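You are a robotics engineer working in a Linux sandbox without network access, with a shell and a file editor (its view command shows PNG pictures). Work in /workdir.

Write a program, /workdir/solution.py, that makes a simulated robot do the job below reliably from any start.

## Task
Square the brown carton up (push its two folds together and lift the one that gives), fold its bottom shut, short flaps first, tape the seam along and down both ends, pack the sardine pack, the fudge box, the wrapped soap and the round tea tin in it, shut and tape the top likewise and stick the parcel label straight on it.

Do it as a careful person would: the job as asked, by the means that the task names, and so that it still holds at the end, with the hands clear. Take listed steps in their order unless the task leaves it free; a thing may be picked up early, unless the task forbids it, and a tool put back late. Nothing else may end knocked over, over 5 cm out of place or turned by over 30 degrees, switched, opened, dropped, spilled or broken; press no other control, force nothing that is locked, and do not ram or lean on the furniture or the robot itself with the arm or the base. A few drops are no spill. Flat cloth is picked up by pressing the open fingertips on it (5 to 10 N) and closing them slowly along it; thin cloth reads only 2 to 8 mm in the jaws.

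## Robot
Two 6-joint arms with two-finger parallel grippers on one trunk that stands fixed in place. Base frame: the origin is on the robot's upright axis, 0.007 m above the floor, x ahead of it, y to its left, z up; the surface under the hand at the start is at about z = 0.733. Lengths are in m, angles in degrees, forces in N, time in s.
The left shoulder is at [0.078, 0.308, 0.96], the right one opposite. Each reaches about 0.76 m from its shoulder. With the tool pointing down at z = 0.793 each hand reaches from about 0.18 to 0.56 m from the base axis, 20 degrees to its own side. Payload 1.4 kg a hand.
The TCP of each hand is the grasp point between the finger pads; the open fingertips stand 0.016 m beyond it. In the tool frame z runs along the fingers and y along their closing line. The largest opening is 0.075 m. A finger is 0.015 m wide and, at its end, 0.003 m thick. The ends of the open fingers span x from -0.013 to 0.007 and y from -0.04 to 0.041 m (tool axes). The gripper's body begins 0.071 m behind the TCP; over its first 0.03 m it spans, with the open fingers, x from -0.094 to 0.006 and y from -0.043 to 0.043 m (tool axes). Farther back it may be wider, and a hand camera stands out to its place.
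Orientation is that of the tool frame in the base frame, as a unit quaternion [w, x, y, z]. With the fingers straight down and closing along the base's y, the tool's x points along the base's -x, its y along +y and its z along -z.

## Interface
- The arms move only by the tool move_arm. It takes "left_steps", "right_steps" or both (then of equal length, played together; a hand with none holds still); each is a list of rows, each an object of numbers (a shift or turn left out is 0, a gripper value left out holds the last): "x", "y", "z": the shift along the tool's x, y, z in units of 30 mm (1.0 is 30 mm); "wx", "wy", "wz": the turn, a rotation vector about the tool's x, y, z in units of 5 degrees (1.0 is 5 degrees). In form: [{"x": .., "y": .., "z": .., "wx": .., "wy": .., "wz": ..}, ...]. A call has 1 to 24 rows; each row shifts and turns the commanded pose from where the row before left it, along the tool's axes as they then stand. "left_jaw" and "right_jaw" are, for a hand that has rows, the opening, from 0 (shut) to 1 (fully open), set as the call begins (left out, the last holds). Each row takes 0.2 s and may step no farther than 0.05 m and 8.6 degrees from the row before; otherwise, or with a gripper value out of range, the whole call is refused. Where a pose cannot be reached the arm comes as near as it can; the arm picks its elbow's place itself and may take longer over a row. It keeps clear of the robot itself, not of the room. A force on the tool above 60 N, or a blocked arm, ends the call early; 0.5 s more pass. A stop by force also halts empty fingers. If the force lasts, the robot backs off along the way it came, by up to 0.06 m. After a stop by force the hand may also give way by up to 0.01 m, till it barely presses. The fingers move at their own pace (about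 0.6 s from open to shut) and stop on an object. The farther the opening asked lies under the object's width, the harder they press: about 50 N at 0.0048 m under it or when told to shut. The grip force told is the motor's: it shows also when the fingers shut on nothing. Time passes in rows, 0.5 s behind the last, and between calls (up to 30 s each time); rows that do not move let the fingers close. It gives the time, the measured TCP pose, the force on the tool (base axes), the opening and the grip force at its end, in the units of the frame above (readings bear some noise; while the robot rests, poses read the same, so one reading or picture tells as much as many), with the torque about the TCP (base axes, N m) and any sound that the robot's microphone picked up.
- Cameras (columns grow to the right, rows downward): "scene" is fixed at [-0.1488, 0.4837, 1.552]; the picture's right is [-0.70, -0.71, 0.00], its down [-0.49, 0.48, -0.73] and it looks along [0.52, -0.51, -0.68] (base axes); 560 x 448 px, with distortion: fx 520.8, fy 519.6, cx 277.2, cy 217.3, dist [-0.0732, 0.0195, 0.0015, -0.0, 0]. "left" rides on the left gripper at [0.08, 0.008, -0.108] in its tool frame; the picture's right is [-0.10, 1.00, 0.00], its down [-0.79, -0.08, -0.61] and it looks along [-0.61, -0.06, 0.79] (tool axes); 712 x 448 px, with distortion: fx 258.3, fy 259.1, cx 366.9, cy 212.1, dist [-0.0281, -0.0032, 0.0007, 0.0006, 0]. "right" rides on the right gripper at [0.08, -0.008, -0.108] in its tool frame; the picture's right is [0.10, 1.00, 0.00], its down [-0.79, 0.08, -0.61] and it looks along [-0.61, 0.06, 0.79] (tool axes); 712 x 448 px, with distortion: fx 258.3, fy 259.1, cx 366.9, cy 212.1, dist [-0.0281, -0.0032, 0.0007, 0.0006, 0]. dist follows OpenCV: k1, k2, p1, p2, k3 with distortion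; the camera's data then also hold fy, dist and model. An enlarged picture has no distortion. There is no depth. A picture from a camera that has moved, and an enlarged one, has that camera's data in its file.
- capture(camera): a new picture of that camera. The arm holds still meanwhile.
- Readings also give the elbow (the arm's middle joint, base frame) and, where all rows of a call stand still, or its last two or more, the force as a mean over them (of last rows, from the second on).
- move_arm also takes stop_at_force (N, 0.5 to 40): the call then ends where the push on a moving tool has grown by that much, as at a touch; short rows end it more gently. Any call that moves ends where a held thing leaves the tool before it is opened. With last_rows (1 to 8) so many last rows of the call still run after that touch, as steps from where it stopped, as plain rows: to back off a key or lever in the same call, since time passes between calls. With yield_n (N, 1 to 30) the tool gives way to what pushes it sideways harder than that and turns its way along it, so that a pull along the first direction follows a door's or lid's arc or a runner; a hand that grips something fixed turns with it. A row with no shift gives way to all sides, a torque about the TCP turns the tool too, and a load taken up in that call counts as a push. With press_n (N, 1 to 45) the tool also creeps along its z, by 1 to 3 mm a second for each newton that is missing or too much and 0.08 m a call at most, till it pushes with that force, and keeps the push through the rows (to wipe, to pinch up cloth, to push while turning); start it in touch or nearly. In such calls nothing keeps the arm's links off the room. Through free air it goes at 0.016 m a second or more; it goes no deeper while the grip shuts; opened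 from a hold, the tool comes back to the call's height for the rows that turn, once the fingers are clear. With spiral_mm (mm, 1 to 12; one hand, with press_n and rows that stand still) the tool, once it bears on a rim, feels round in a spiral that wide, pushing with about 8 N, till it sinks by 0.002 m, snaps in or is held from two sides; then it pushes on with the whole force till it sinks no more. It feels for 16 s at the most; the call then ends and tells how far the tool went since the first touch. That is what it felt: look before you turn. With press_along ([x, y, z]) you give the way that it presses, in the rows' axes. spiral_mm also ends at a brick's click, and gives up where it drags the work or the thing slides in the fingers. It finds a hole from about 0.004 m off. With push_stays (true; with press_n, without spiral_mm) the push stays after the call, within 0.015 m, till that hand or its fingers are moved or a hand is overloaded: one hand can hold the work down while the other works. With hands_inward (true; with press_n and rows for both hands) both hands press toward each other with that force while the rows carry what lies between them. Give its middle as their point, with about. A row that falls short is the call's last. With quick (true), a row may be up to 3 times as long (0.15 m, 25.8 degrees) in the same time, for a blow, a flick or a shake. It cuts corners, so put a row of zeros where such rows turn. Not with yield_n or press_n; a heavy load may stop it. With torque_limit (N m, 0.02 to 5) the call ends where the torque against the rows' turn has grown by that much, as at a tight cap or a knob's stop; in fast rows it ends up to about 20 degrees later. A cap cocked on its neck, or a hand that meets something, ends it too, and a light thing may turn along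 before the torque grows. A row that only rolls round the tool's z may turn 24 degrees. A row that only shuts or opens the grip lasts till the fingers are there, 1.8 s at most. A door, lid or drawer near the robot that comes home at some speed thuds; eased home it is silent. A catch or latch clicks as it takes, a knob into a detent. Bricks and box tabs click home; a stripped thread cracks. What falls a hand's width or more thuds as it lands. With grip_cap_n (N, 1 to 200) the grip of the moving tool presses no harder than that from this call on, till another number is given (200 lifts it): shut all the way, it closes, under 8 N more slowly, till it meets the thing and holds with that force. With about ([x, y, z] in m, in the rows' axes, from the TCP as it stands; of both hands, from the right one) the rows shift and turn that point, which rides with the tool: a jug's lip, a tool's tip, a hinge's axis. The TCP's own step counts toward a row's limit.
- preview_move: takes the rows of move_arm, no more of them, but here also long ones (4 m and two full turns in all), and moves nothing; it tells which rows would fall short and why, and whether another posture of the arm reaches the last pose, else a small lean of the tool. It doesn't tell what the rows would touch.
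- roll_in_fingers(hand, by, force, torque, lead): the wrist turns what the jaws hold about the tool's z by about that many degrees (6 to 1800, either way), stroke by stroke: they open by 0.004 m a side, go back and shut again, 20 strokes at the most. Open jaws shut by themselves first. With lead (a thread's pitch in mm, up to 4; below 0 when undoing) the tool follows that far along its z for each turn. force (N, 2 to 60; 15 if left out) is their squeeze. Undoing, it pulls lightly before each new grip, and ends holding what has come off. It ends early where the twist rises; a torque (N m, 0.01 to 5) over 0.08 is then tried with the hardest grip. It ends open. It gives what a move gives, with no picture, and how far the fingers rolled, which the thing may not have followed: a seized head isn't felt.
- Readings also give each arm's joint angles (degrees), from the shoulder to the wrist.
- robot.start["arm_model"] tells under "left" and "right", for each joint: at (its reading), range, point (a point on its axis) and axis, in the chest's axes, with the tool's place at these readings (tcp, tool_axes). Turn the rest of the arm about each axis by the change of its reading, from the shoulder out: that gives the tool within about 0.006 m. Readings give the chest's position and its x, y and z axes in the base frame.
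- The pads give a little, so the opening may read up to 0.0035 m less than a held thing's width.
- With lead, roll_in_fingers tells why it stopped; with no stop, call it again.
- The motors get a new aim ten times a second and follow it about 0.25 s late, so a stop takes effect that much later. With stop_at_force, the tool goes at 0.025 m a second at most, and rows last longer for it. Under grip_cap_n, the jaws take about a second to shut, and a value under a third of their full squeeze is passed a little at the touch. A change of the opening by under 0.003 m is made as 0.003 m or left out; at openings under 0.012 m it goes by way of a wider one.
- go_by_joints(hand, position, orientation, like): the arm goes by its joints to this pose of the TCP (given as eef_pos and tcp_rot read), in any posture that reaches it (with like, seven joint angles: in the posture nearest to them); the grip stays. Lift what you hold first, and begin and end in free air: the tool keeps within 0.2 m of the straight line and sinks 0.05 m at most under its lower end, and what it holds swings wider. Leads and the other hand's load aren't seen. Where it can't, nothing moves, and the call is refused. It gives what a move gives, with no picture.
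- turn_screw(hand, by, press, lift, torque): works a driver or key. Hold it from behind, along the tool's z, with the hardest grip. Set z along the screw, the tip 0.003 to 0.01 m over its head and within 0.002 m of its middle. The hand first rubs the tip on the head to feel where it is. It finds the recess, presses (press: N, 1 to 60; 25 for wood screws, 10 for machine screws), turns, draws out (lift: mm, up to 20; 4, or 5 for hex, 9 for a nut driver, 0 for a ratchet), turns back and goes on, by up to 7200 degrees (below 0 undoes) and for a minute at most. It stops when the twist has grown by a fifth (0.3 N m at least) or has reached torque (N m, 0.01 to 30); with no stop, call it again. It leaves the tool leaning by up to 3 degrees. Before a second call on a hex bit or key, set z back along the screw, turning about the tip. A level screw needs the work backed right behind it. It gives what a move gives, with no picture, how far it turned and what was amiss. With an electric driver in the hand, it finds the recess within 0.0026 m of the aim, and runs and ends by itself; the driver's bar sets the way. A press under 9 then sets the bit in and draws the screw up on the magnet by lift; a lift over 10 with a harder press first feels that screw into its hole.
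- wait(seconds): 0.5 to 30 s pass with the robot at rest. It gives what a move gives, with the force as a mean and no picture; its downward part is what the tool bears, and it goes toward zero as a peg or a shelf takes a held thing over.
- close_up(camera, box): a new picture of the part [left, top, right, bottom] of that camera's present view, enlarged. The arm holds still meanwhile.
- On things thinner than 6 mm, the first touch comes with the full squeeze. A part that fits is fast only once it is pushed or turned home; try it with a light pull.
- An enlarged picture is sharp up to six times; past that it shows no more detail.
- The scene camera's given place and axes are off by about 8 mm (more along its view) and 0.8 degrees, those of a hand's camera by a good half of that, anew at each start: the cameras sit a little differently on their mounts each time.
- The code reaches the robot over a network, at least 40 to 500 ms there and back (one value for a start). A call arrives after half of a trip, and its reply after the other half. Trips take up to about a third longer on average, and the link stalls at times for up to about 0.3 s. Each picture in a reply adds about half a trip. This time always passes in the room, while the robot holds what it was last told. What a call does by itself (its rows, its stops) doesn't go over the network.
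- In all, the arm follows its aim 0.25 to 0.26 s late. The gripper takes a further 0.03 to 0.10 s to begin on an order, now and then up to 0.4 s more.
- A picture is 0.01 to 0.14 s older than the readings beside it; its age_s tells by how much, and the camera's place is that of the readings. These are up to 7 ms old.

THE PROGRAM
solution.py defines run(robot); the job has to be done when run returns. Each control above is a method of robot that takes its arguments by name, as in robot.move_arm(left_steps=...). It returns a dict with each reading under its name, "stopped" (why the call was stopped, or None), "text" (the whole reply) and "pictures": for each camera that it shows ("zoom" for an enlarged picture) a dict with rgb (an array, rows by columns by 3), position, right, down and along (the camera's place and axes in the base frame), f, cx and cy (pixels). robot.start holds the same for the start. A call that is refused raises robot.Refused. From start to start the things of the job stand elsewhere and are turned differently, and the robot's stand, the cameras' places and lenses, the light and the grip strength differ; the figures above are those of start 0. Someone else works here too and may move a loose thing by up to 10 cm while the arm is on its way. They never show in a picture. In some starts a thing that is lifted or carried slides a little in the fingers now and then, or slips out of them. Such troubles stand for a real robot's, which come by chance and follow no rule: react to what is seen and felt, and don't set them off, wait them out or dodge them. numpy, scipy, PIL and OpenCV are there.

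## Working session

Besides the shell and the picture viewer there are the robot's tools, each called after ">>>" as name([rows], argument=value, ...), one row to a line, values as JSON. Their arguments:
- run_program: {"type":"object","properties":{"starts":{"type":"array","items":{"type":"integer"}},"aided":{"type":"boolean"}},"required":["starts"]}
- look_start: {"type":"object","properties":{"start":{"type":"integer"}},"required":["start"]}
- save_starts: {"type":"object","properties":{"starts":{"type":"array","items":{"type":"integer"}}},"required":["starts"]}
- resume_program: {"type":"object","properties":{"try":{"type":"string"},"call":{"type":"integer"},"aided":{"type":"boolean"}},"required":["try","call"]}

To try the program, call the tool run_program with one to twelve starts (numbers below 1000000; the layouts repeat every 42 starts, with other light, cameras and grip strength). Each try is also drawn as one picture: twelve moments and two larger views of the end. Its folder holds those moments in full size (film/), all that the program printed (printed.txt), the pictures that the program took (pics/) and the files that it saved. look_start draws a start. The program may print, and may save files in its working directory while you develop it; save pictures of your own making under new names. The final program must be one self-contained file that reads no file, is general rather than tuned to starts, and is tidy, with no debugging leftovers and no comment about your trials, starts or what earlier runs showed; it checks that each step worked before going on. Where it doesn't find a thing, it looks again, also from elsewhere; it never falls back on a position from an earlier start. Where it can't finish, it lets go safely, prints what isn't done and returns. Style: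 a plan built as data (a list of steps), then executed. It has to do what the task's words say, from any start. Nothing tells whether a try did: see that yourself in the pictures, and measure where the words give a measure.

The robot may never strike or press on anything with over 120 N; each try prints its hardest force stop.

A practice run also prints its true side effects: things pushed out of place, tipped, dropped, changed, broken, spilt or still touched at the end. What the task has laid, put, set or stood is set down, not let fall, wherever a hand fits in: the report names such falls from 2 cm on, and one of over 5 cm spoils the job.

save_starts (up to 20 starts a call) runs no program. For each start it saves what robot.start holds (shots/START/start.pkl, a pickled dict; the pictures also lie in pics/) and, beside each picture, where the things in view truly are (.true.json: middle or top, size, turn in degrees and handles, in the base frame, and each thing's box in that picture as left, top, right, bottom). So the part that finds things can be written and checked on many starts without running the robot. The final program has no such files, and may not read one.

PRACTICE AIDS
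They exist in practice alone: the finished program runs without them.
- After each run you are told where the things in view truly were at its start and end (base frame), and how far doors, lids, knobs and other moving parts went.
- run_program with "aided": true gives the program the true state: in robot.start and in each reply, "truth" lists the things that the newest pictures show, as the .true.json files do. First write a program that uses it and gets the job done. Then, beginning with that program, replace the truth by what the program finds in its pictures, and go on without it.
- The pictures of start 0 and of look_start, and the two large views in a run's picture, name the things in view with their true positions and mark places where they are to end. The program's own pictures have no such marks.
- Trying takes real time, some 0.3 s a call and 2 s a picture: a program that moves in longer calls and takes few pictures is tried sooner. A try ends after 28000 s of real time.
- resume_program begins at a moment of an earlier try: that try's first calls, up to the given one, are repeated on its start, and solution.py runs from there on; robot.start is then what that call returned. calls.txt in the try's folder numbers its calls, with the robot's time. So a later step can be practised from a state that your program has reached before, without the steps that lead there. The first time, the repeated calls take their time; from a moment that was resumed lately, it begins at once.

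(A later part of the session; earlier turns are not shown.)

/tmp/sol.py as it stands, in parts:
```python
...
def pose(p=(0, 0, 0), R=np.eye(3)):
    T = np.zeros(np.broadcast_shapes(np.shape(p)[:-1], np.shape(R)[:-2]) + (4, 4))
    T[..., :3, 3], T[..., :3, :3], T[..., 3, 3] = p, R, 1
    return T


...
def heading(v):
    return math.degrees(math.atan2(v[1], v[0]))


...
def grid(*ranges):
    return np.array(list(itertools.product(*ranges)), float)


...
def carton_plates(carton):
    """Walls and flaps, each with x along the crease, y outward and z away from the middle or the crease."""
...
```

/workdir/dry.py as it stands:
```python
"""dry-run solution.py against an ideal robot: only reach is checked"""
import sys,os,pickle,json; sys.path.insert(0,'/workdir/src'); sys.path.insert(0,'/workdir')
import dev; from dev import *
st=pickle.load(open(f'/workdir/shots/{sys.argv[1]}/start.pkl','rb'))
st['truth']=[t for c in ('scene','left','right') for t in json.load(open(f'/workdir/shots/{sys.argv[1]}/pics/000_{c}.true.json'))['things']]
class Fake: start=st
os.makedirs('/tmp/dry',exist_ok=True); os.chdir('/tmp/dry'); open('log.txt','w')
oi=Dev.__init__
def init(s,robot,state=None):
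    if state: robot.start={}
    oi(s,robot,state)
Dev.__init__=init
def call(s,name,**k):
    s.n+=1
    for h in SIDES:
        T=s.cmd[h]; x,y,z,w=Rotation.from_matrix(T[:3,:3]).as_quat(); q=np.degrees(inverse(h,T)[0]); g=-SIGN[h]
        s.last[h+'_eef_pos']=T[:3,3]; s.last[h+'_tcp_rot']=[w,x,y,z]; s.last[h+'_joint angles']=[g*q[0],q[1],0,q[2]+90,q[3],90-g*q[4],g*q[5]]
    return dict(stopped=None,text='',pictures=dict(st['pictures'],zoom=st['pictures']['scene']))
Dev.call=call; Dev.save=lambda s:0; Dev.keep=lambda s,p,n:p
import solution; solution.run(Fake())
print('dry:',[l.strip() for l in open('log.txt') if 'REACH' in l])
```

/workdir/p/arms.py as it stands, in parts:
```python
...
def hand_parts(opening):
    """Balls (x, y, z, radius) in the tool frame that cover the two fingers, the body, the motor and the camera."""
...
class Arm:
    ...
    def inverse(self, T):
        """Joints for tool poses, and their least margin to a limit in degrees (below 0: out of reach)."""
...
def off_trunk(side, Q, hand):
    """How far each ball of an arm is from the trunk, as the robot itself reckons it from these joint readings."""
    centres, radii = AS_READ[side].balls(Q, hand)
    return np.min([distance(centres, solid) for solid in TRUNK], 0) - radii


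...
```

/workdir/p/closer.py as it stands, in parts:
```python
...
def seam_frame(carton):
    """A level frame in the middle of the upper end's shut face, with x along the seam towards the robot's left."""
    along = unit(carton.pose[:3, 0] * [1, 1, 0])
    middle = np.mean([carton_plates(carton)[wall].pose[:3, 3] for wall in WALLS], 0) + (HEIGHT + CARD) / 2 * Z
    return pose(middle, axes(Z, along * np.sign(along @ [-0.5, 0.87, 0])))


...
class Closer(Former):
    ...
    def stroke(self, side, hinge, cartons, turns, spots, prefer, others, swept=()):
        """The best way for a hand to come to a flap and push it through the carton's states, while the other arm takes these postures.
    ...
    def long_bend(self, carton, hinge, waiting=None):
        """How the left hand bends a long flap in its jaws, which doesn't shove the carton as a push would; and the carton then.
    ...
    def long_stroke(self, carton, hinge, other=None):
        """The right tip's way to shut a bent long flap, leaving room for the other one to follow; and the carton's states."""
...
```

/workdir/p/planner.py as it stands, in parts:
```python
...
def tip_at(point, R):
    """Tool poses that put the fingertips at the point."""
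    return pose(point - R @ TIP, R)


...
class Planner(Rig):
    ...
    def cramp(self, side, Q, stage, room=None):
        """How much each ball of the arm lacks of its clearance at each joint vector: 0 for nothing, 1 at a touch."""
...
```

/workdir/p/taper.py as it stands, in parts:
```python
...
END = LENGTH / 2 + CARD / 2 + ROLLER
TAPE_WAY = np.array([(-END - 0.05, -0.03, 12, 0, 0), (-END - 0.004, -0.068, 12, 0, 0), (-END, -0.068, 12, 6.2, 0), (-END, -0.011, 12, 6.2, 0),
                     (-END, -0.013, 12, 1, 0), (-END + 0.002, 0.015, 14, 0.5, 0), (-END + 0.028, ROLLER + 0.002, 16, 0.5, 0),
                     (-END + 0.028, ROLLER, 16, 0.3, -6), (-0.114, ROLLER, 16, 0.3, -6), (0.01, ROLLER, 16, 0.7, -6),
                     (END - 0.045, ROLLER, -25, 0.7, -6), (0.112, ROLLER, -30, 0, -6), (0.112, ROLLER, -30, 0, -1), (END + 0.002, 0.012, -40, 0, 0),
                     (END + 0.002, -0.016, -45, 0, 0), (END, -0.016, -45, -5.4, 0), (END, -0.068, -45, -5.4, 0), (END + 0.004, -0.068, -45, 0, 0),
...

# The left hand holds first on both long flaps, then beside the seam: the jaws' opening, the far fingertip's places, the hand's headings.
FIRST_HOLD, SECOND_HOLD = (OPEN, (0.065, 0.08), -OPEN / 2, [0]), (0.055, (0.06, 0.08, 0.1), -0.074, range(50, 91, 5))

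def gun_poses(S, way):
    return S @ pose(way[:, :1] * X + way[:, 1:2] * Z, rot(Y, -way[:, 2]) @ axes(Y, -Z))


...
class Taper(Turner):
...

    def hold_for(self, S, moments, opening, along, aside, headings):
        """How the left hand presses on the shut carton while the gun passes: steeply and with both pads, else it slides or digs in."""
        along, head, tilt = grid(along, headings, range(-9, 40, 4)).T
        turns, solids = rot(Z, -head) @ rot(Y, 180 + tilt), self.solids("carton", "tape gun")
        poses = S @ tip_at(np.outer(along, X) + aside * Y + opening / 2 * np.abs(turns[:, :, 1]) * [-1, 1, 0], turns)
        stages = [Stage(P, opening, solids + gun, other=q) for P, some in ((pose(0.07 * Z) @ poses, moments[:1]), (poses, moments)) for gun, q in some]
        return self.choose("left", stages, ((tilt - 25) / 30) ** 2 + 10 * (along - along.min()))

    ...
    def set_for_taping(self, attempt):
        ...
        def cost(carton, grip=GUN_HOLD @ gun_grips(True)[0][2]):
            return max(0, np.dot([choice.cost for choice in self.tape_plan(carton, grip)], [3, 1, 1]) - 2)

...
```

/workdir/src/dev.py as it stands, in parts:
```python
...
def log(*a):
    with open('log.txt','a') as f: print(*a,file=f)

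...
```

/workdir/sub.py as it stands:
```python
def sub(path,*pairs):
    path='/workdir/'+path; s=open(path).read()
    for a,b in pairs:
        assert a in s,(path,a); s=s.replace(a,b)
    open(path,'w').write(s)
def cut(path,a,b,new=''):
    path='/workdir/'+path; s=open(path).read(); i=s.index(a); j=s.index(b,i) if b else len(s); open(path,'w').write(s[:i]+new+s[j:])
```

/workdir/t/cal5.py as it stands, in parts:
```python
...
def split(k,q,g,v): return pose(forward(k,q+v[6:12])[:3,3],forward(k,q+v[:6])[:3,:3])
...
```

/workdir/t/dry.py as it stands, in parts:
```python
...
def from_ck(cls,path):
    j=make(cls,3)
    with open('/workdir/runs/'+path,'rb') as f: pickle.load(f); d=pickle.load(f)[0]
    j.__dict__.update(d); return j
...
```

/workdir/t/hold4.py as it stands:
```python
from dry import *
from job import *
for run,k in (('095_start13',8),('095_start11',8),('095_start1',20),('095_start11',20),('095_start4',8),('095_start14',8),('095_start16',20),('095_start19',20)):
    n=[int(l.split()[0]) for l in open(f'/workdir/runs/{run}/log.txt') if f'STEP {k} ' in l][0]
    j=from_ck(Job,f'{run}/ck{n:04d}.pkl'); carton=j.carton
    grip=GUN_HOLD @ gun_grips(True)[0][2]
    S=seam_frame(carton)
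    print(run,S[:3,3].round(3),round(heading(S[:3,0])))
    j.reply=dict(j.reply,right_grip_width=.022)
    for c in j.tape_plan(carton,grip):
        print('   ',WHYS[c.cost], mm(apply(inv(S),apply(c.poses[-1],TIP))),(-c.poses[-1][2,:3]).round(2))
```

```bash
cd /workdir; cat > e1.py <<'E'
from sub import *
sub('p/taper.py',('(-END + 0.028, ROLLER + 0.002, 16, 0.5, 0)','(-0.107, ROLLER + 0.002, 16, 0.5, 0)'),
('(-END + 0.028, ROLLER, 16, 0.3, -6), (-0.114, ROLLER, 16, 0.3, -6)','(-0.107, ROLLER, 16, 0.5, -6), (-0.116, ROLLER, 16, 0, -6)'),
('(0.112, ROLLER','(0.114, ROLLER'),('(END - 0.045, ROLLER','(0.092, ROLLER'),
('''along, head, tilt = grid(along, headings, range(-9, 40, 4)).T''','''along, head, tilt, flip = grid(along, headings, range(-9, 40, 4), (0, 180)).T'''),
('rot(Y, 180 + tilt), self.solids','rot(Y, 180 + tilt) @ rot(Z, flip), self.solids'))
E
PYTHONPATH=. python3 e1.py; cd t; python3 hold4.py | grep -v right | cut -c1-200
```

```text
095_start13 [ 0.408 -0.199  0.929] 128
    ('left', np.float64(0.29), 'margin', 22, 'lack', array([0., 0.]), 'q', array([-56.,  33., -29.,  47.,   2.,  -3.])) [65. -0.  0.] [0.63 0.   0.78]
    ('left', np.float64(2.08), 'margin', 6, 'lack', array([0. , 0. , 0.2, 0.2, 0.2, 0.3, 0.3, 0.3, 0. , 0. , 0. ]), 'q', array([ -33.,   51.,  -52.,   82.,  -38., -104.])) [ 76. -60.   0.] [-0.63 -0. 
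095_start11 [ 0.434 -0.19   0.92 ] 128
    ('left', np.float64(0.27), 'margin', 21, 'lack', array([0., 0.]), 'q', array([-54.,  35., -29.,  46.,   1.,  -2.])) [65. -0.  0.] [0.63 0.   0.78]
    ('left', np.float64(2.9), 'margin', 9, 'lack', array([0. , 0. , 0.3, 0.3, 0.3, 0.6, 0.5, 0.5, 0. , 0. , 0.1]), 'q', array([ -32.,   48.,  -44.,   74.,  -38., -109.])) [ 77. -58.   0.] [-0.63 -0.  
095_start1 [ 0.41  -0.199  0.846] 128
    ('left', np.float64(0.12), 'margin', 21, 'lack', array([0., 0.]), 'q', array([-55.,  43., -29.,  46.,   2.,  -3.])) [65. -0.  0.] [0.52 0.   0.86]
    ('left', np.float64(1.15), 'margin', 13, 'lack', array([0. , 0. , 0.2, 0.2, 0.2, 0. , 0. , 0. , 0. , 0. , 0. ]), 'q', array([ -33.,   51.,  -32.,   62.,  -38., -105.])) [ 76. -60.   0.] [-0.63 -0.
095_start11 [ 0.448 -0.199  0.837] 128
    ('left', np.float64(0.15), 'margin', 25, 'lack', array([0., 0.]), 'q', array([-53.,  42., -25.,  38.,   0.,  -1.])) [65. -0.  0.] [0.57 0.   0.82]
    ('left', np.float64(1.76), 'margin', 9, 'lack', array([0. , 0. , 0.3, 0.3, 0.3, 0.3, 0. , 0. , 0. , 0. , 0. ]), 'q', array([ -32.,   53.,  -33.,   59.,  -38., -109.])) [ 77. -58.   0.] [-0.63 -0. 
095_start4 [ 0.411 -0.203  0.939] 127
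    ('left', np.float64(0.35), 'margin', 16, 'lack', array([0., 0.]), 'q', array([-57.,  35., -35.,  52.,   3.,  -3.])) [65. -0.  0.] [0.63 0.   0.78]
    ('left', np.float64(2.14), 'margin', 6, 'lack', array([0. , 0. , 0.3, 0.3, 0.3, 0.1, 0.2, 0.1, 0. , 0. , 0. ]), 'q', array([ -35.,   45.,  -43.,   75.,  -37., -112.])) [ 77. -58.   0.] [-0.63 -0. 
095_start14 [ 0.407 -0.197  0.935] 127
    ('left', np.float64(0.28), 'margin', 19, 'lack', array([0., 0.]), 'q', array([-56.,  34., -32.,  49.,   1.,  -2.])) [65. -0.  0.] [0.63 0.   0.78]
    ('left', np.float64(2.39), 'margin', 8, 'lack', array([0. , 0. , 0.3, 0.3, 0.3, 0.5, 0.4, 0.4, 0. , 0. , 0. ]), 'q', array([ -34.,   46.,  -43.,   75.,  -38., -110.])) [ 77. -58.   0.] [-0.63 -0. 
095_start16 [ 0.425 -0.202  0.839] 127
    ('left', np.float64(0.15), 'margin', 18, 'lack', array([0., 0.]), 'q', array([-56.,  45., -33.,  47.,   1.,  -2.])) [65. -0.  0.] [0.52 0.   0.86]
    ('left', np.float64(1.16), 'margin', 14, 'lack', array([0. , 0. , 0.2, 0.2, 0.2, 0.2, 0. , 0. , 0. , 0. , 0. ]), 'q', array([ -34.,   55.,  -39.,   65.,  -39., -104.])) [ 76. -60.   0.] [-0.63 -0.
095_start19 [ 0.411 -0.197  0.847] 127
    ('left', np.float64(0.08), 'margin', 21, 'lack', array([0., 0.]), 'q', array([-56.,  43., -29.,  46.,   1.,  -3.])) [65. -0.  0.] [0.52 0.   0.86]
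    ('left', np.float64(1.04), 'margin', 14, 'lack', array([0. , 0. , 0.2, 0.2, 0.2, 0. , 0. , 0. , 0. , 0. , 0. ]), 'q', array([ -34.,   52.,  -34.,   63.,  -38., -104.])) [ 76. -60.   0.] [-0.63 -0.
```

```bash
cd /workdir; cat > e1.py <<'E'
from sub import *
sub('p/taper.py',('range(-9, 40, 4)','range(0, 37, 4)'),('pose(0.07 * Z) @ poses','pose(0.075 * Z) @ poses'),('[3, 1, 1]) - 2)','[3, 1, 1]) - 3.5)'))
E
PYTHONPATH=. python3 e1.py; cd t; python3 hold4.py | grep -v right | cut -c1-60
cat > long1.py <<'E'
from dry import *
from job import *
import glob
for s in (1,3,4,10,11,13,14,16,17,19):
  run=f'095_start{s}'
  for k,end in ((6,'bottom'),(18,'top')):
    ns=[int(l.split()[0]) for l in open(f'/workdir/runs/{run}/log.txt') if f'STEP {k} ' in l]
    if not ns: continue
    j=from_ck(Job,f'{run}/ck{ns[0]:04d}.pkl'); carton=j.carton
    S=seam_frame(carton)
    walls=sorted(LONG,key=lambda w:carton_plates(carton)[w].pose[:3,1]@S[:3,1])
    out=[]
    for ws in (walls,walls[::-1]):
        c=carton; waiting=None; cs=[]
        for w in ws:
            choices,c=j.long_bend(c,(w,end),waiting)
            stroke,(*_,c)=j.long_stroke(c,(w,end)); waiting=j.arms['right'].inverse(stroke.poses[-1])[0]
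            cs+=[round(float(x.cost),1) for x in choices+[stroke]]
        out.append(cs)
    print(run,end,mm(S[:2,3]),round(heading(S[:3,0])),'far first',out[0],'near first',out[1],flush=True)
E
python3 long1.py
```

```text
095_start13 [ 0.408 -0.199  0.929] 128
    ('left', np.float64(0.36), 'margin', 20, 'lack', array([
    ('left', np.float64(3.66), 'margin', 2, 'lack', array([0
095_start11 [ 0.434 -0.19   0.92 ] 128
    ('left', np.float64(0.34), 'margin', 19, 'lack', array([
    ('left', np.float64(3.96), 'margin', 6, 'lack', array([0
095_start1 [ 0.41  -0.199  0.846] 128
    ('left', np.float64(0.13), 'margin', 23, 'lack', array([
    ('left', np.float64(2.01), 'margin', 13, 'lack', array([
095_start11 [ 0.448 -0.199  0.837] 128
    ('left', np.float64(0.13), 'margin', 18, 'lack', array([
    ('left', np.float64(2.85), 'margin', 9, 'lack', array([0
095_start4 [ 0.411 -0.203  0.939] 127
    ('left', np.float64(0.53), 'margin', 14, 'lack', array([
    ('left', np.float64(3.24), 'margin', 6, 'lack', array([0
095_start14 [ 0.407 -0.197  0.935] 127
    ('left', np.float64(0.39), 'margin', 17, 'lack', array([
    ('left', np.float64(3.17), 'margin', 6, 'lack', array([0
095_start16 [ 0.425 -0.202  0.839] 127
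    ('left', np.float64(0.14), 'margin', 19, 'lack', array([
    ('left', np.float64(2.22), 'margin', 11, 'lack', array([
095_start19 [ 0.411 -0.197  0.847] 127
    ('left', np.float64(0.1), 'margin', 23, 'lack', array([0
    ('left', np.float64(1.91), 'margin', 14, 'lack', array([
095_start1 bottom [ 387. -223.] 118 far first [2.5, 4.8, 0.8, 1.2, 0.2] near first [1.8, 5.4, 0.2, 1.6, 0.2]
095_start1 top [ 406. -200.] 114 far first [5.4, 2.3, 0.3, 1.5, 0.1] near first [2.5, 4.3, 0.1, 1.6, 0.3]
095_start3 bottom [ 398. -242.] 118 far first [2.8, 7.1, 0.8, 1.2, 0.3] near first [1.4, 5.7, 0.2, 1.7, 0.3]
095_start4 bottom [ 398. -175.] 122 far first [2.4, 4.6, 0.8, 1.4, 0.2] near first [1.7, 4.8, 0.2, 1.4, 0.2]
095_start4 top [ 409. -204.] 119 far first [5.4, 2.6, 0.3, 1.4, 0.1] near first [2.9, 4.1, 0.3, 1.4, 0.3]
095_start10 bottom [ 404. -176.] 120 far first [2.8, 3.9, 0.6, 1.2, 0.2] near first [1.5, 4.2, 0.1, 1.7, 0.2]
095_start11 bottom [ 432. -181.] 118 far first [2.5, 3.6, 0.8, 1.2, 0.1] near first [1.6, 4.9, 0.1, 1.7, 0.1]
095_start11 top [ 447. -204.] 119 far first [5.7, 2.8, 0.3, 1.4, 0.1] near first [2.8, 4.5, 0.1, 1.6, 0.1]
095_start13 bottom [ 407. -198.] 119 far first [2.5, 3.7, 0.6, 1.2, 0.2] near first [1.5, 5.2, 0.1, 1.7, 0.2]
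095_start14 bottom [ 411. -181.] 117 far first [2.9, 3.7, 0.6, 1.2, 0.2] near first [1.5, 4.2, 0.1, 1.6, 0.2]
095_start14 top [ 408. -203.] 116 far first [3.9, 2.6, 0.4, 1.8, 0.2] near first [2.9, 4.0, 0.1, 1.3, 0.2]
095_start16 bottom [ 414. -215.] 113 far first [2.0, 3.2, 0.5, 1.5, 0.1] near first [2.2, 4.3, 0.1, 1.3, 0.2]
095_start16 top [ 408. -211.] 117 far first [5.5, 2.5, 0.3, 1.4, 0.2] near first [2.8, 4.1, 0.1, 1.6, 0.2]
095_start17 bottom [ 404. -196.] 119 far first [2.3, 3.9, 0.7, 1.4, 0.1] near first [2.1, 4.7, 0.1, 1.4, 0.2]
095_start19 bottom [ 405. -175.] 120 far first [2.3, 3.1, 0.6, 1.2, 0.2] near first [1.6, 4.5, 0.1, 1.6, 0.2]
095_start19 top [ 402. -201.] 111 far first [5.6, 2.3, 0.2, 1.5, 0.2] near first [2.4, 3.9, 0.2, 1.7, 0.2]
```

```bash
cd /workdir; cat > e1.py <<'E'
from sub import *
cut('p/taper.py','# The left hand holds first','\n\ndef gun_poses','''# The left hand holds first on both long flaps, then beside the seam; steeply and with both pads, else it slides or digs in.
# The jaws' opening; and the choices for the far fingertip's place along and across the seam, and the hand's heading, tilt and roll.
FIRST_HOLD = OPEN, grid((0.065, 0.08), [-OPEN / 2], [0], range(0, 37, 4), [180])
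SECOND_HOLD = 0.055, grid((0.06, 0.08, 0.1), [-0.074], range(50, 91, 5), (31, 35, 39), [0])
''')
cut('p/taper.py','    def hold_for','        stages = [Stage(P, opening','''    def hold_for(self, S, moments, opening, choices):
        """The left hand's best way to press on the shut carton while the gun passes."""
        along, _, head, tilt, roll = choices.T
        turns, solids = rot(Z, -head) @ rot(Y, 180 + tilt) @ rot(Z, roll), self.solids("carton", "tape gun")
        poses = S @ tip_at(choices[:, :3] * [1, 1, 0] + opening / 2 * np.abs(turns[:, :, 1]) * [-1, 1, 0], turns)
''')
E
PYTHONPATH=. python3 e1.py; cd t; python3 hold4.py | grep -v right | cut -c1-60 | head -6; cat face3.py | head -30; python3 face3.py 095 | cut -c1-150; grep -n "def pinch_for" -A32 ../p/former.py
```

```text
095_start13 [ 0.408 -0.199  0.929] 128
    ('left', np.float64(0.36), 'margin', 20, 'lack', array([
    ('left', np.float64(2.29), 'margin', 5, 'lack', array([0
095_start11 [ 0.434 -0.19   0.92 ] 128
    ('left', np.float64(0.34), 'margin', 19, 'lack', array([
    ('left', np.float64(2.9), 'margin', 9, 'lack', array([0.
from common import *
import re,harness
from closer import *
for N in sys.argv[1:]:
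  for R in sorted(glob.glob(f'/workdir/runs/{N}*'),key=lambda r:int(r.split('start')[-1])):
    was=None; k=0
    rd={}
    if os.path.exists(R+'/read.txt') if (os:=__import__('os')) else 0:
        for l in open(R+'/read.txt'):
            v=[float(a) for a in re.findall(r'-?[\d.]+',l)]; rd[int(v[0])]=v[1:]
    for l in open(R+'/log.txt'):
        if re.match(r'\d+\s+long ',l): hinge=tuple(re.findall(r'front|back|top|bottom',l)[:2]); c0=None
        if re.match(r'\d+\s+\((91\)|bent)',l):
            n=int(l.split()[0]); d=pickle.load(open(f'{R}/shot{n:03d}.pkl','rb')); c=harness.true_carton(d['T'])
            if 'bent' in l:
                c0=c; n0=n; r=d['last']; s='left'
                T=pose(r[s+'_eef_pos'],Rotation.from_quat(np.roll(r[s+'_tcp_rot'],-1)).as_matrix()); arm=Arm(s,d['trim'][:18]); T=arm.forward(AS_READ[s].inverse(T)[0]+arm.offsets)
                S=seam_frame(c); F=carton_plates(c)[hinge].pose; L=inv(S)@T
            elif c0 is not None:
                other=angle(c0,(LONG[hinge[0]==LONG[0]],hinge[1])); ex=''
                ks=[k for k in rd if n0<k<n and rd[k][12]>10]
                if ks: k=ks[0]; ex=f'rise {rd[k][2]-rd[k-2][2]:.0f} sink {rd[k][16]-rd[k-2][16]:.0f} out {rd[k+1][2]-rd[k][2]:.0f} sink {rd[k+1][16]-rd[k][16]:.0f} g {rd[k+1][13]:.0f}'
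                print(R[14:].replace('start',''),n,hinge[1][:3],'near' if apply(inv(S),F[:3,3])[1]>0 else 'far ','2nd' if other>20 else '1st','tcp',mm(L[:3,3]),'z',L[:3,2].round(1),'x',L[:3,0].round(1)[1],'moved',mm((c.pose[:3,3]-c0.pose[:3,3])@S[:3,:2]),ex)
095_1 368 bot near 1st tcp [100.  25.  18.] z [-0.9  0.3 -0.1] x 0.9 moved [3. 1.] rise 2 sink -1 out 6 sink -1 g 0
095_1 400 bot far  2nd tcp [ 89. -22.  18.] z [-0.9 -0.5 -0.2] x -0.8 moved [38. 79.] rise 5 sink -3 out 1 sink -3 g 0
095_1 938 top near 1st tcp [98. 23. 19.] z [-0.9  0.3 -0.1] x 0.9 moved [0. 1.] rise 4 sink -2 out 4 sink 0 g 0
095_1 971 top far  2nd tcp [ 96. -23.  17.] z [-0.9 -0.5 -0.2] x -0.8 moved [-2.  5.] rise 4 sink -4 out 13 sink -7 g 0
095_3 526 bot near 1st tcp [98. 24. 19.] z [-0.9  0.3 -0.1] x 0.9 moved [ 1. -0.] rise 0 sink -1 out 4 sink 0 g 0
095_3 558 bot far  2nd tcp [ 88. -25.  20.] z [-0.9 -0.5 -0.2] x -0.8 moved [49. 66.] rise 6 sink -4 out 19 sink -10 g 0
095_4 346 bot near 1st tcp [94. 21. 23.] z [-0.9  0.3 -0.1] x 0.9 moved [ 0. -2.] rise 3 sink 0 out 4 sink -1 g 0
095_4 378 bot far  2nd tcp [ 92. -20.  22.] z [-0.9 -0.3 -0.1] x -0.9 moved [-1.  8.] rise 5 sink -3 out 5 sink -1 g 0
095_4 963 top near 1st tcp [92. 20. 23.] z [-0.9  0.3 -0.1] x 0.9 moved [0. 0.] rise 3 sink 0 out 3 sink -2 g 0
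095_4 994 top far  2nd tcp [ 94. -24.  21.] z [-0.9 -0.5 -0.2] x -0.8 moved [0. 0.] rise 6 sink -2 out 10 sink 0 g 0
095_10 482 bot near 1st tcp [102.  27.  17.] z [-0.9  0.3 -0.1] x 0.9 moved [  3. -10.] rise 1 sink -2 out 5 sink 0 g 0
095_10 515 bot far  2nd tcp [ 95. -28.  17.] z [-0.9 -0.4 -0.1] x -0.8 moved [57. 73.] rise 7 sink -1 out 11 sink -15 g 2
095_11 330 bot far  1st tcp [ 91. -23.  21.] z [-0.9 -0.3 -0.1] x -0.9 moved [-2. 10.] rise 0 sink -5 out 6 sink -2 g 0
095_11 361 bot near 2nd tcp [97. 23. 21.] z [-0.9  0.5 -0.2] x 0.8 moved [ -1. -10.] rise 3 sink -3 out 9 sink -6 g 0
095_11 1318 top near 1st tcp [94. 25. 22.] z [-0.9  0.3 -0.1] x 0.9 moved [ 2. -2.] rise 2 sink -4 out 4 sink -1 g 0
095_11 1352 top far  2nd tcp [ 93. -23.  20.] z [-0.9 -0.5 -0.2] x -0.8 moved [-2. 13.] rise 5 sink -3 out 8 sink -7 g 0
095_13 431 bot far  1st tcp [ 94. -22.  18.] z [-0.9 -0.3 -0.1] x -0.9 moved [ 0. 11.] rise 2 sink -4 out 9 sink -2 g 0
095_13 461 bot near 2nd tcp [95. 20. 21.] z [-0.9  0.5 -0.2] x 0.8 moved [  3. -10.] rise 5 sink -2 out 11 sink 0 g 0
095_14 313 bot near 1st tcp [97. 25. 20.] z [-0.9  0.3 -0.1] x 0.9 moved [ 0. -1.] rise 0 sink -1 out 5 sink 0 g 0
095_14 344 bot far  2nd tcp [ 92. -23.  19.] z [-0.9 -0.5 -0.1] x -0.8 moved [ 1. 11.] rise 5 sink -2 out 7 sink -8 g 0
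095_14 1038 top near 1st tcp [92. 25. 22.] z [-0.9  0.3 -0.1] x 0.9 moved [ 0. -0.] rise 4 sink -1 out 4 sink 0 g 0
095_14 1073 top far  2nd tcp [ 99. -21.  20.] z [-0.8 -0.6 -0.2] x -0.7 moved [27. 29.] rise 5 sink -3 out 11 sink -3 g 0
095_16 383 bot far  1st tcp [ 94. -24.  19.] z [-0.9 -0.3 -0.1] x -0.9 moved [-2.  3.] rise 2 sink -3 out 3 sink -1 g 0
095_16 413 bot near 2nd tcp [94. 22. 23.] z [-0.9  0.3 -0.1] x 0.9 moved [ 1. -3.] rise 6 sink -2 out 1 sink 0 g 0
095_16 1085 top near 1st tcp [93. 27. 20.] z [-0.9  0.3 -0.1] x 0.9 moved [ 0. -0.] rise 3 sink 0 out 1 sink 0 g 0
095_16 1114 top far  2nd tcp [ 94. -25.  20.] z [-0.9 -0.5 -0.2] x -0.8 moved [1. 0.] rise 6 sink -2 out 2 sink -2 g 0
095_17 361 bot far  1st tcp [ 96. -21.  17.] z [-0.9 -0.3 -0.1] x -0.9 moved [-1.  3.] rise 0 sink 0 out 9 sink 0 g 0
095_17 392 bot near 2nd tcp [96. 19. 20.] z [-0.9  0.4 -0.1] x 0.8 moved [ 5. -1.] rise 6 sink -2 out 11 sink -1 g 0
095_19 363 bot far  1st tcp [ 98. -27.  18.] z [-0.9 -0.3 -0.1] x -0.9 moved [-1.  4.] rise 4 sink -5 out 5 sink -4 g 0
095_19 394 bot near 2nd tcp [100.  24.  22.] z [-0.9  0.5 -0.2] x 0.8 moved [ 6. -8.] rise 6 sink -2 out 8 sink 1 g 0
095_19 1015 top near 1st tcp [97. 24. 24.] z [-0.9  0.3 -0.1] x 0.9 moved [0. 0.] rise 2 sink 0 out 4 sink -1 g 0
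095_19 1048 top far  2nd tcp [ 99. -22.  20.] z [-0.8 -0.6 -0.2] x -0.7 moved [ 5. 12.] rise 6 sink -2 out 13 sink 1 g 0
259:    def pinch_for(self, side, hinge, cartons, others=(), alone=False, slip_out=False):
260-        """The best way for a hand to pinch a flap and take the carton through these states.
261-
262-        Alone, it must hold the carton over its middle, or that swings down. It may leave by slipping out backwards, with the jaws just loose."""
263-        lean, flip, off, skew = grid(range(-70, 71, 10), (0, 180), np.linspace(-1, 1, 7), (0, -12, -24) if alone else [0]).T
264-        plates = [carton_plates(carton) for carton in cartons]
265-        flaps = [P.pop(hinge) for P in plates]
266-        at, turns = np.outer(off * (flaps[0].half[0] - (0.02 if slip_out else 0.035)), X) + (FLAP / 2 - 0.018) * Z, rot(Y, 180 + lean) @ rot(Z, flip)
267-        entry, held, out = pose(at, rot(X, skew) @ turns), pose(at, turns), pose(0.055 * Z - 0.015 * turns[:, :, 2])
268-        solids, rests = self.solids("carton"), [list(P.values()) for P in plates]
269-        stages = [Stage(flaps[0].pose @ out @ entry, PINCH, solids + rests[0] + flaps[:1]), Stage(flaps[0].pose @ entry, PINCH, solids, rests[0])]
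270-        stages += [Stage(flap.pose @ held, CARD, solids, rest) for flap, rest in zip(flaps[1:], rests[1:])]
271-        leaving = (held @ pose(-0.075 * Z), LOOSE) if slip_out else (out @ held, PINCH)
272-        stages.append(Stage(flaps[-1].pose @ leaving[0], leaving[1], solids + rests[-1] + flaps[-1:] * slip_out))
273-        stages[:len(others)] = [stage._replace(other=q) for stage, q in zip(stages, others)]
274-        lever = at[:, 0] - apply(inv(flaps[-1].pose), sheared(cartons[-1], 90).pose[:3, 3])[0]
275-        return self.choose(side, stages, 0.5 * off ** 2 + (lean / 80) ** 2 + (skew / 30) ** 2 + alone * (lever / 0.07) ** 4)
276-
277-    def work_spots(self, cartons, yaw=FOLDING, step=0.02, yaws=None, but=()):
278-        """Moves for the standing carton in these states, and what each costs for lack of room and of reach. The first leaves it in place."""
279-        B = sheared(cartons[0], 90).pose
280-        steps = np.r_[[[*(B[:2, 3] - WORK_SPOT), heading(B[:3, 0])]], grid(*[np.arange(-4, 5) * step] * 2, yaws or yaw + np.arange(-3, 4) * 200 * step)]
281-        places = pose(np.c_[WORK_SPOT + steps[:, :2], np.zeros(len(steps))], rot(Z, wrap(steps[:, 2] - steps[0, 2], 180))) @ pose(-B[:3, 3] * [1, 1, 0])
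282-        unhandy = ((steps[:, :2] / 0.045) ** 2).sum(1) + np.minimum((wrap(steps[:, 2] - yaw, 180) / 6) ** 2, 4)
283-        return places, np.max([self.crowding(places, shape("carton", c), self.solids("carton", *but), 0.045, 0.03) for c in cartons], 0) + unhandy * min(1, 0.02 / step) ** 2
284-
285-    def pinch(self, carton, choices):
286-        self.come_to(choices, (PINCH, PINCH))
287-        self.check_still(carton)
288-        self.creep({c.side: c.poses[1] for c in choices}, 0.004, 2, 5)
289-        for c in choices:
290-            if not 0.0012 < self.grip(c.side, 0) < 0.0065:
291-                raise Failed("the jaws missed the flap")
```

```bash
cd /workdir/t; cat > long2.py <<'E'
from dry import *
from job import *
for s in (1,4,16):
  run=f'095_start{s}'
  for k,end in ((6,'bottom'),(18,'top')):
    ns=[int(l.split()[0]) for l in open(f'/workdir/runs/{run}/log.txt') if f'STEP {k} ' in l]
    j=from_ck(Job,f'{run}/ck{ns[0]:04d}.pkl'); carton=j.carton
    S=seam_frame(carton)
    walls=sorted(LONG,key=lambda w:carton_plates(carton)[w].pose[:3,1]@S[:3,1])
    choices,c=j.long_bend(carton,(walls[0],end),None)
    print(run,end)
    for x in choices: print('   ',WHYS[x.cost])
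    Q=j.arms['left'].inverse(choices[0].poses)[0]
    for q in Q:
        l=j.cramp('left',q[None],Stage(None,0.004,[]))[0]
        print('      ',np.degrees(q).round(),l.max().round(1),l.argmax(),len(l),(off_trunk('left',q[None]-j.arms['left'].offsets,np.vstack(hand_parts(.004))).min()*1000).round())
E
python3 long2.py | cut -c1-210
```

```text
095_start1 bottom
    ('left', np.float64(2.52), 'margin', 25, 'lack', array([0. , 0. , 0. , 0.1, 0.6, 0. ]), 'q', array([-41.,  12.,  11.,  -2., -20.,   6.]))
    ('right', np.float64(4.77), 'margin', 4, 'lack', array([0. , 0.9, 0. , 0.9]), 'q', array([-4., 16.,  1., 83., 44., 73.]))
       [-41.  12.  11.  -2. -20.   6.] 0.0 0 49 111.0
       [-42.  18.  17. -14. -19.   6.] 0.0 0 49 116.0
       [-52.  16.  25. -22.  -1.  26.] 0.0 0 49 91.0
       [-61.  21.  32. -39.  14.  48.] 0.0 0 49 70.0
       [-65.  30.  35. -58.  22.  69.] 0.0 0 49 64.0
       [-71.  18.  52. -63.  27.  68.] 0.0 0 49 44.0
095_start1 top
    ('left', np.float64(5.42), 'margin', 12, 'lack', array([0. , 0. , 0. , 0.6, 1. , 0. ]), 'q', array([-37.,  22.,   9.,   3., -25.,  16.]))
    ('right', np.float64(2.26), 'margin', 21, 'lack', array([0. , 0.7, 0. , 0.7]), 'q', array([-1., 23., 11., 66., 45., 67.]))
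       [-37.  22.   9.   3. -25.  16.] 0.0 0 49 122.0
       [-38.  29.  13.  -9. -25.  15.] 0.0 0 49 119.0
       [-48.  26.  25. -24.  -5.  30.] 0.0 0 49 113.0
       [-57.  31.  34. -45.  13.  48.] 0.0 0 49 95.0
       [-62.  44.  35. -69.  24.  68.] 0.0 0 49 31.0
       [-67.  35.  52. -76.  29.  67.] 0.0 0 49 33.0
095_start4 bottom
    ('left', np.float64(2.39), 'margin', 25, 'lack', array([0. , 0. , 0. , 0. , 0.5, 0. ]), 'q', array([-36.,   3.,  17.,   2., -22.,   3.]))
    ('right', np.float64(4.63), 'margin', 6, 'lack', array([0. , 0.9, 0. , 0.9]), 'q', array([ 3., 17., -3., 82., 45., 77.]))
       [-36.   3.  17.   2. -22.   3.] 0.0 0 49 117.0
       [-38.   9.  25. -12. -21.   3.] 0.0 0 49 117.0
       [-50.   6.  33. -19.  -0.  24.] 0.0 0 49 97.0
       [-61.  11.  40. -37.  18.  48.] 0.0 0 49 73.0
       [-65.  22.  45. -59.  26.  69.] 0.0 0 49 59.0
       [-72.   9.  60. -60.  33.  68.] 0.0 0 49 54.0
095_start4 top
    ('left', np.float64(5.36), 'margin', 17, 'lack', array([0. , 0. , 0. , 0.6, 1. , 0. ]), 'q', array([-41.,  16.,  13.,   3., -17.,  11.]))
    ('right', np.float64(2.56), 'margin', 17, 'lack', array([0. , 0.7, 0. , 0.7]), 'q', array([-2., 24.,  7., 71., 44., 64.]))
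       [-41.  16.  13.   3. -17.  11.] 0.0 0 49 117.0
       [-42.  24.  18. -10. -17.  10.] 0.0 0 49 122.0
       [-52.  22.  27. -21.   5.  26.] 0.0 0 49 96.0
       [-62.  29.  32. -40.  23.  45.] 0.0 0 49 76.0
       [-67.  42.  34. -64.  34.  67.] 0.0 0 49 34.0
       [-74.  33.  49. -69.  41.  65.] 0.0 0 49 38.0
095_start16 bottom
    ('left', np.float64(2.03), 'margin', 20, 'lack', array([0. , 0. , 0. , 0. , 0.4, 0. ]), 'q', array([-37.,  18.,   4.,   2., -29.,   9.]))
    ('right', np.float64(3.18), 'margin', 8, 'lack', array([0. , 0.7, 0. , 0.7]), 'q', array([-3., 18., -1., 80., 45., 65.]))
       [-37.  18.   4.   2. -29.   9.] 0.0 0 49 124.0
       [-38.  24.  10. -11. -28.   9.] 0.0 0 49 122.0
       [-47.  19.  22. -22. -11.  29.] 0.0 0 49 103.0
       [-56.  21.  32. -40.   4.  50.] 0.0 0 49 84.0
       [-60.  30.  36. -60.  12.  70.] 0.0 0 49 80.0
       [-63.  18.  54. -66.  15.  70.] 0.0 0 49 63.0
095_start16 top
    ('left', np.float64(5.46), 'margin', 14, 'lack', array([0. , 0. , 0. , 0.7, 1. , 0. ]), 'q', array([-41.,  21.,  11.,   1., -20.,  12.]))
    ('right', np.float64(2.51), 'margin', 23, 'lack', array([0. , 0.7, 0. , 0.7]), 'q', array([-2., 23., 12., 65., 45., 61.]))
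       [-41.  21.  11.   1. -20.  12.] 0.0 0 49 120.0
       [-42.  29.  15. -11. -19.  11.] 0.0 0 49 119.0
       [-52.  26.  24. -23.   2.  27.] 0.0 0 49 100.0
       [-61.  33.  30. -43.  20.  46.] 0.0 0 49 81.0
       [-66.  46.  31. -65.  31.  67.] 0.3 46 49 22.0
       [-73.  37.  47. -72.  37.  65.] 0.0 0 49 30.0
```

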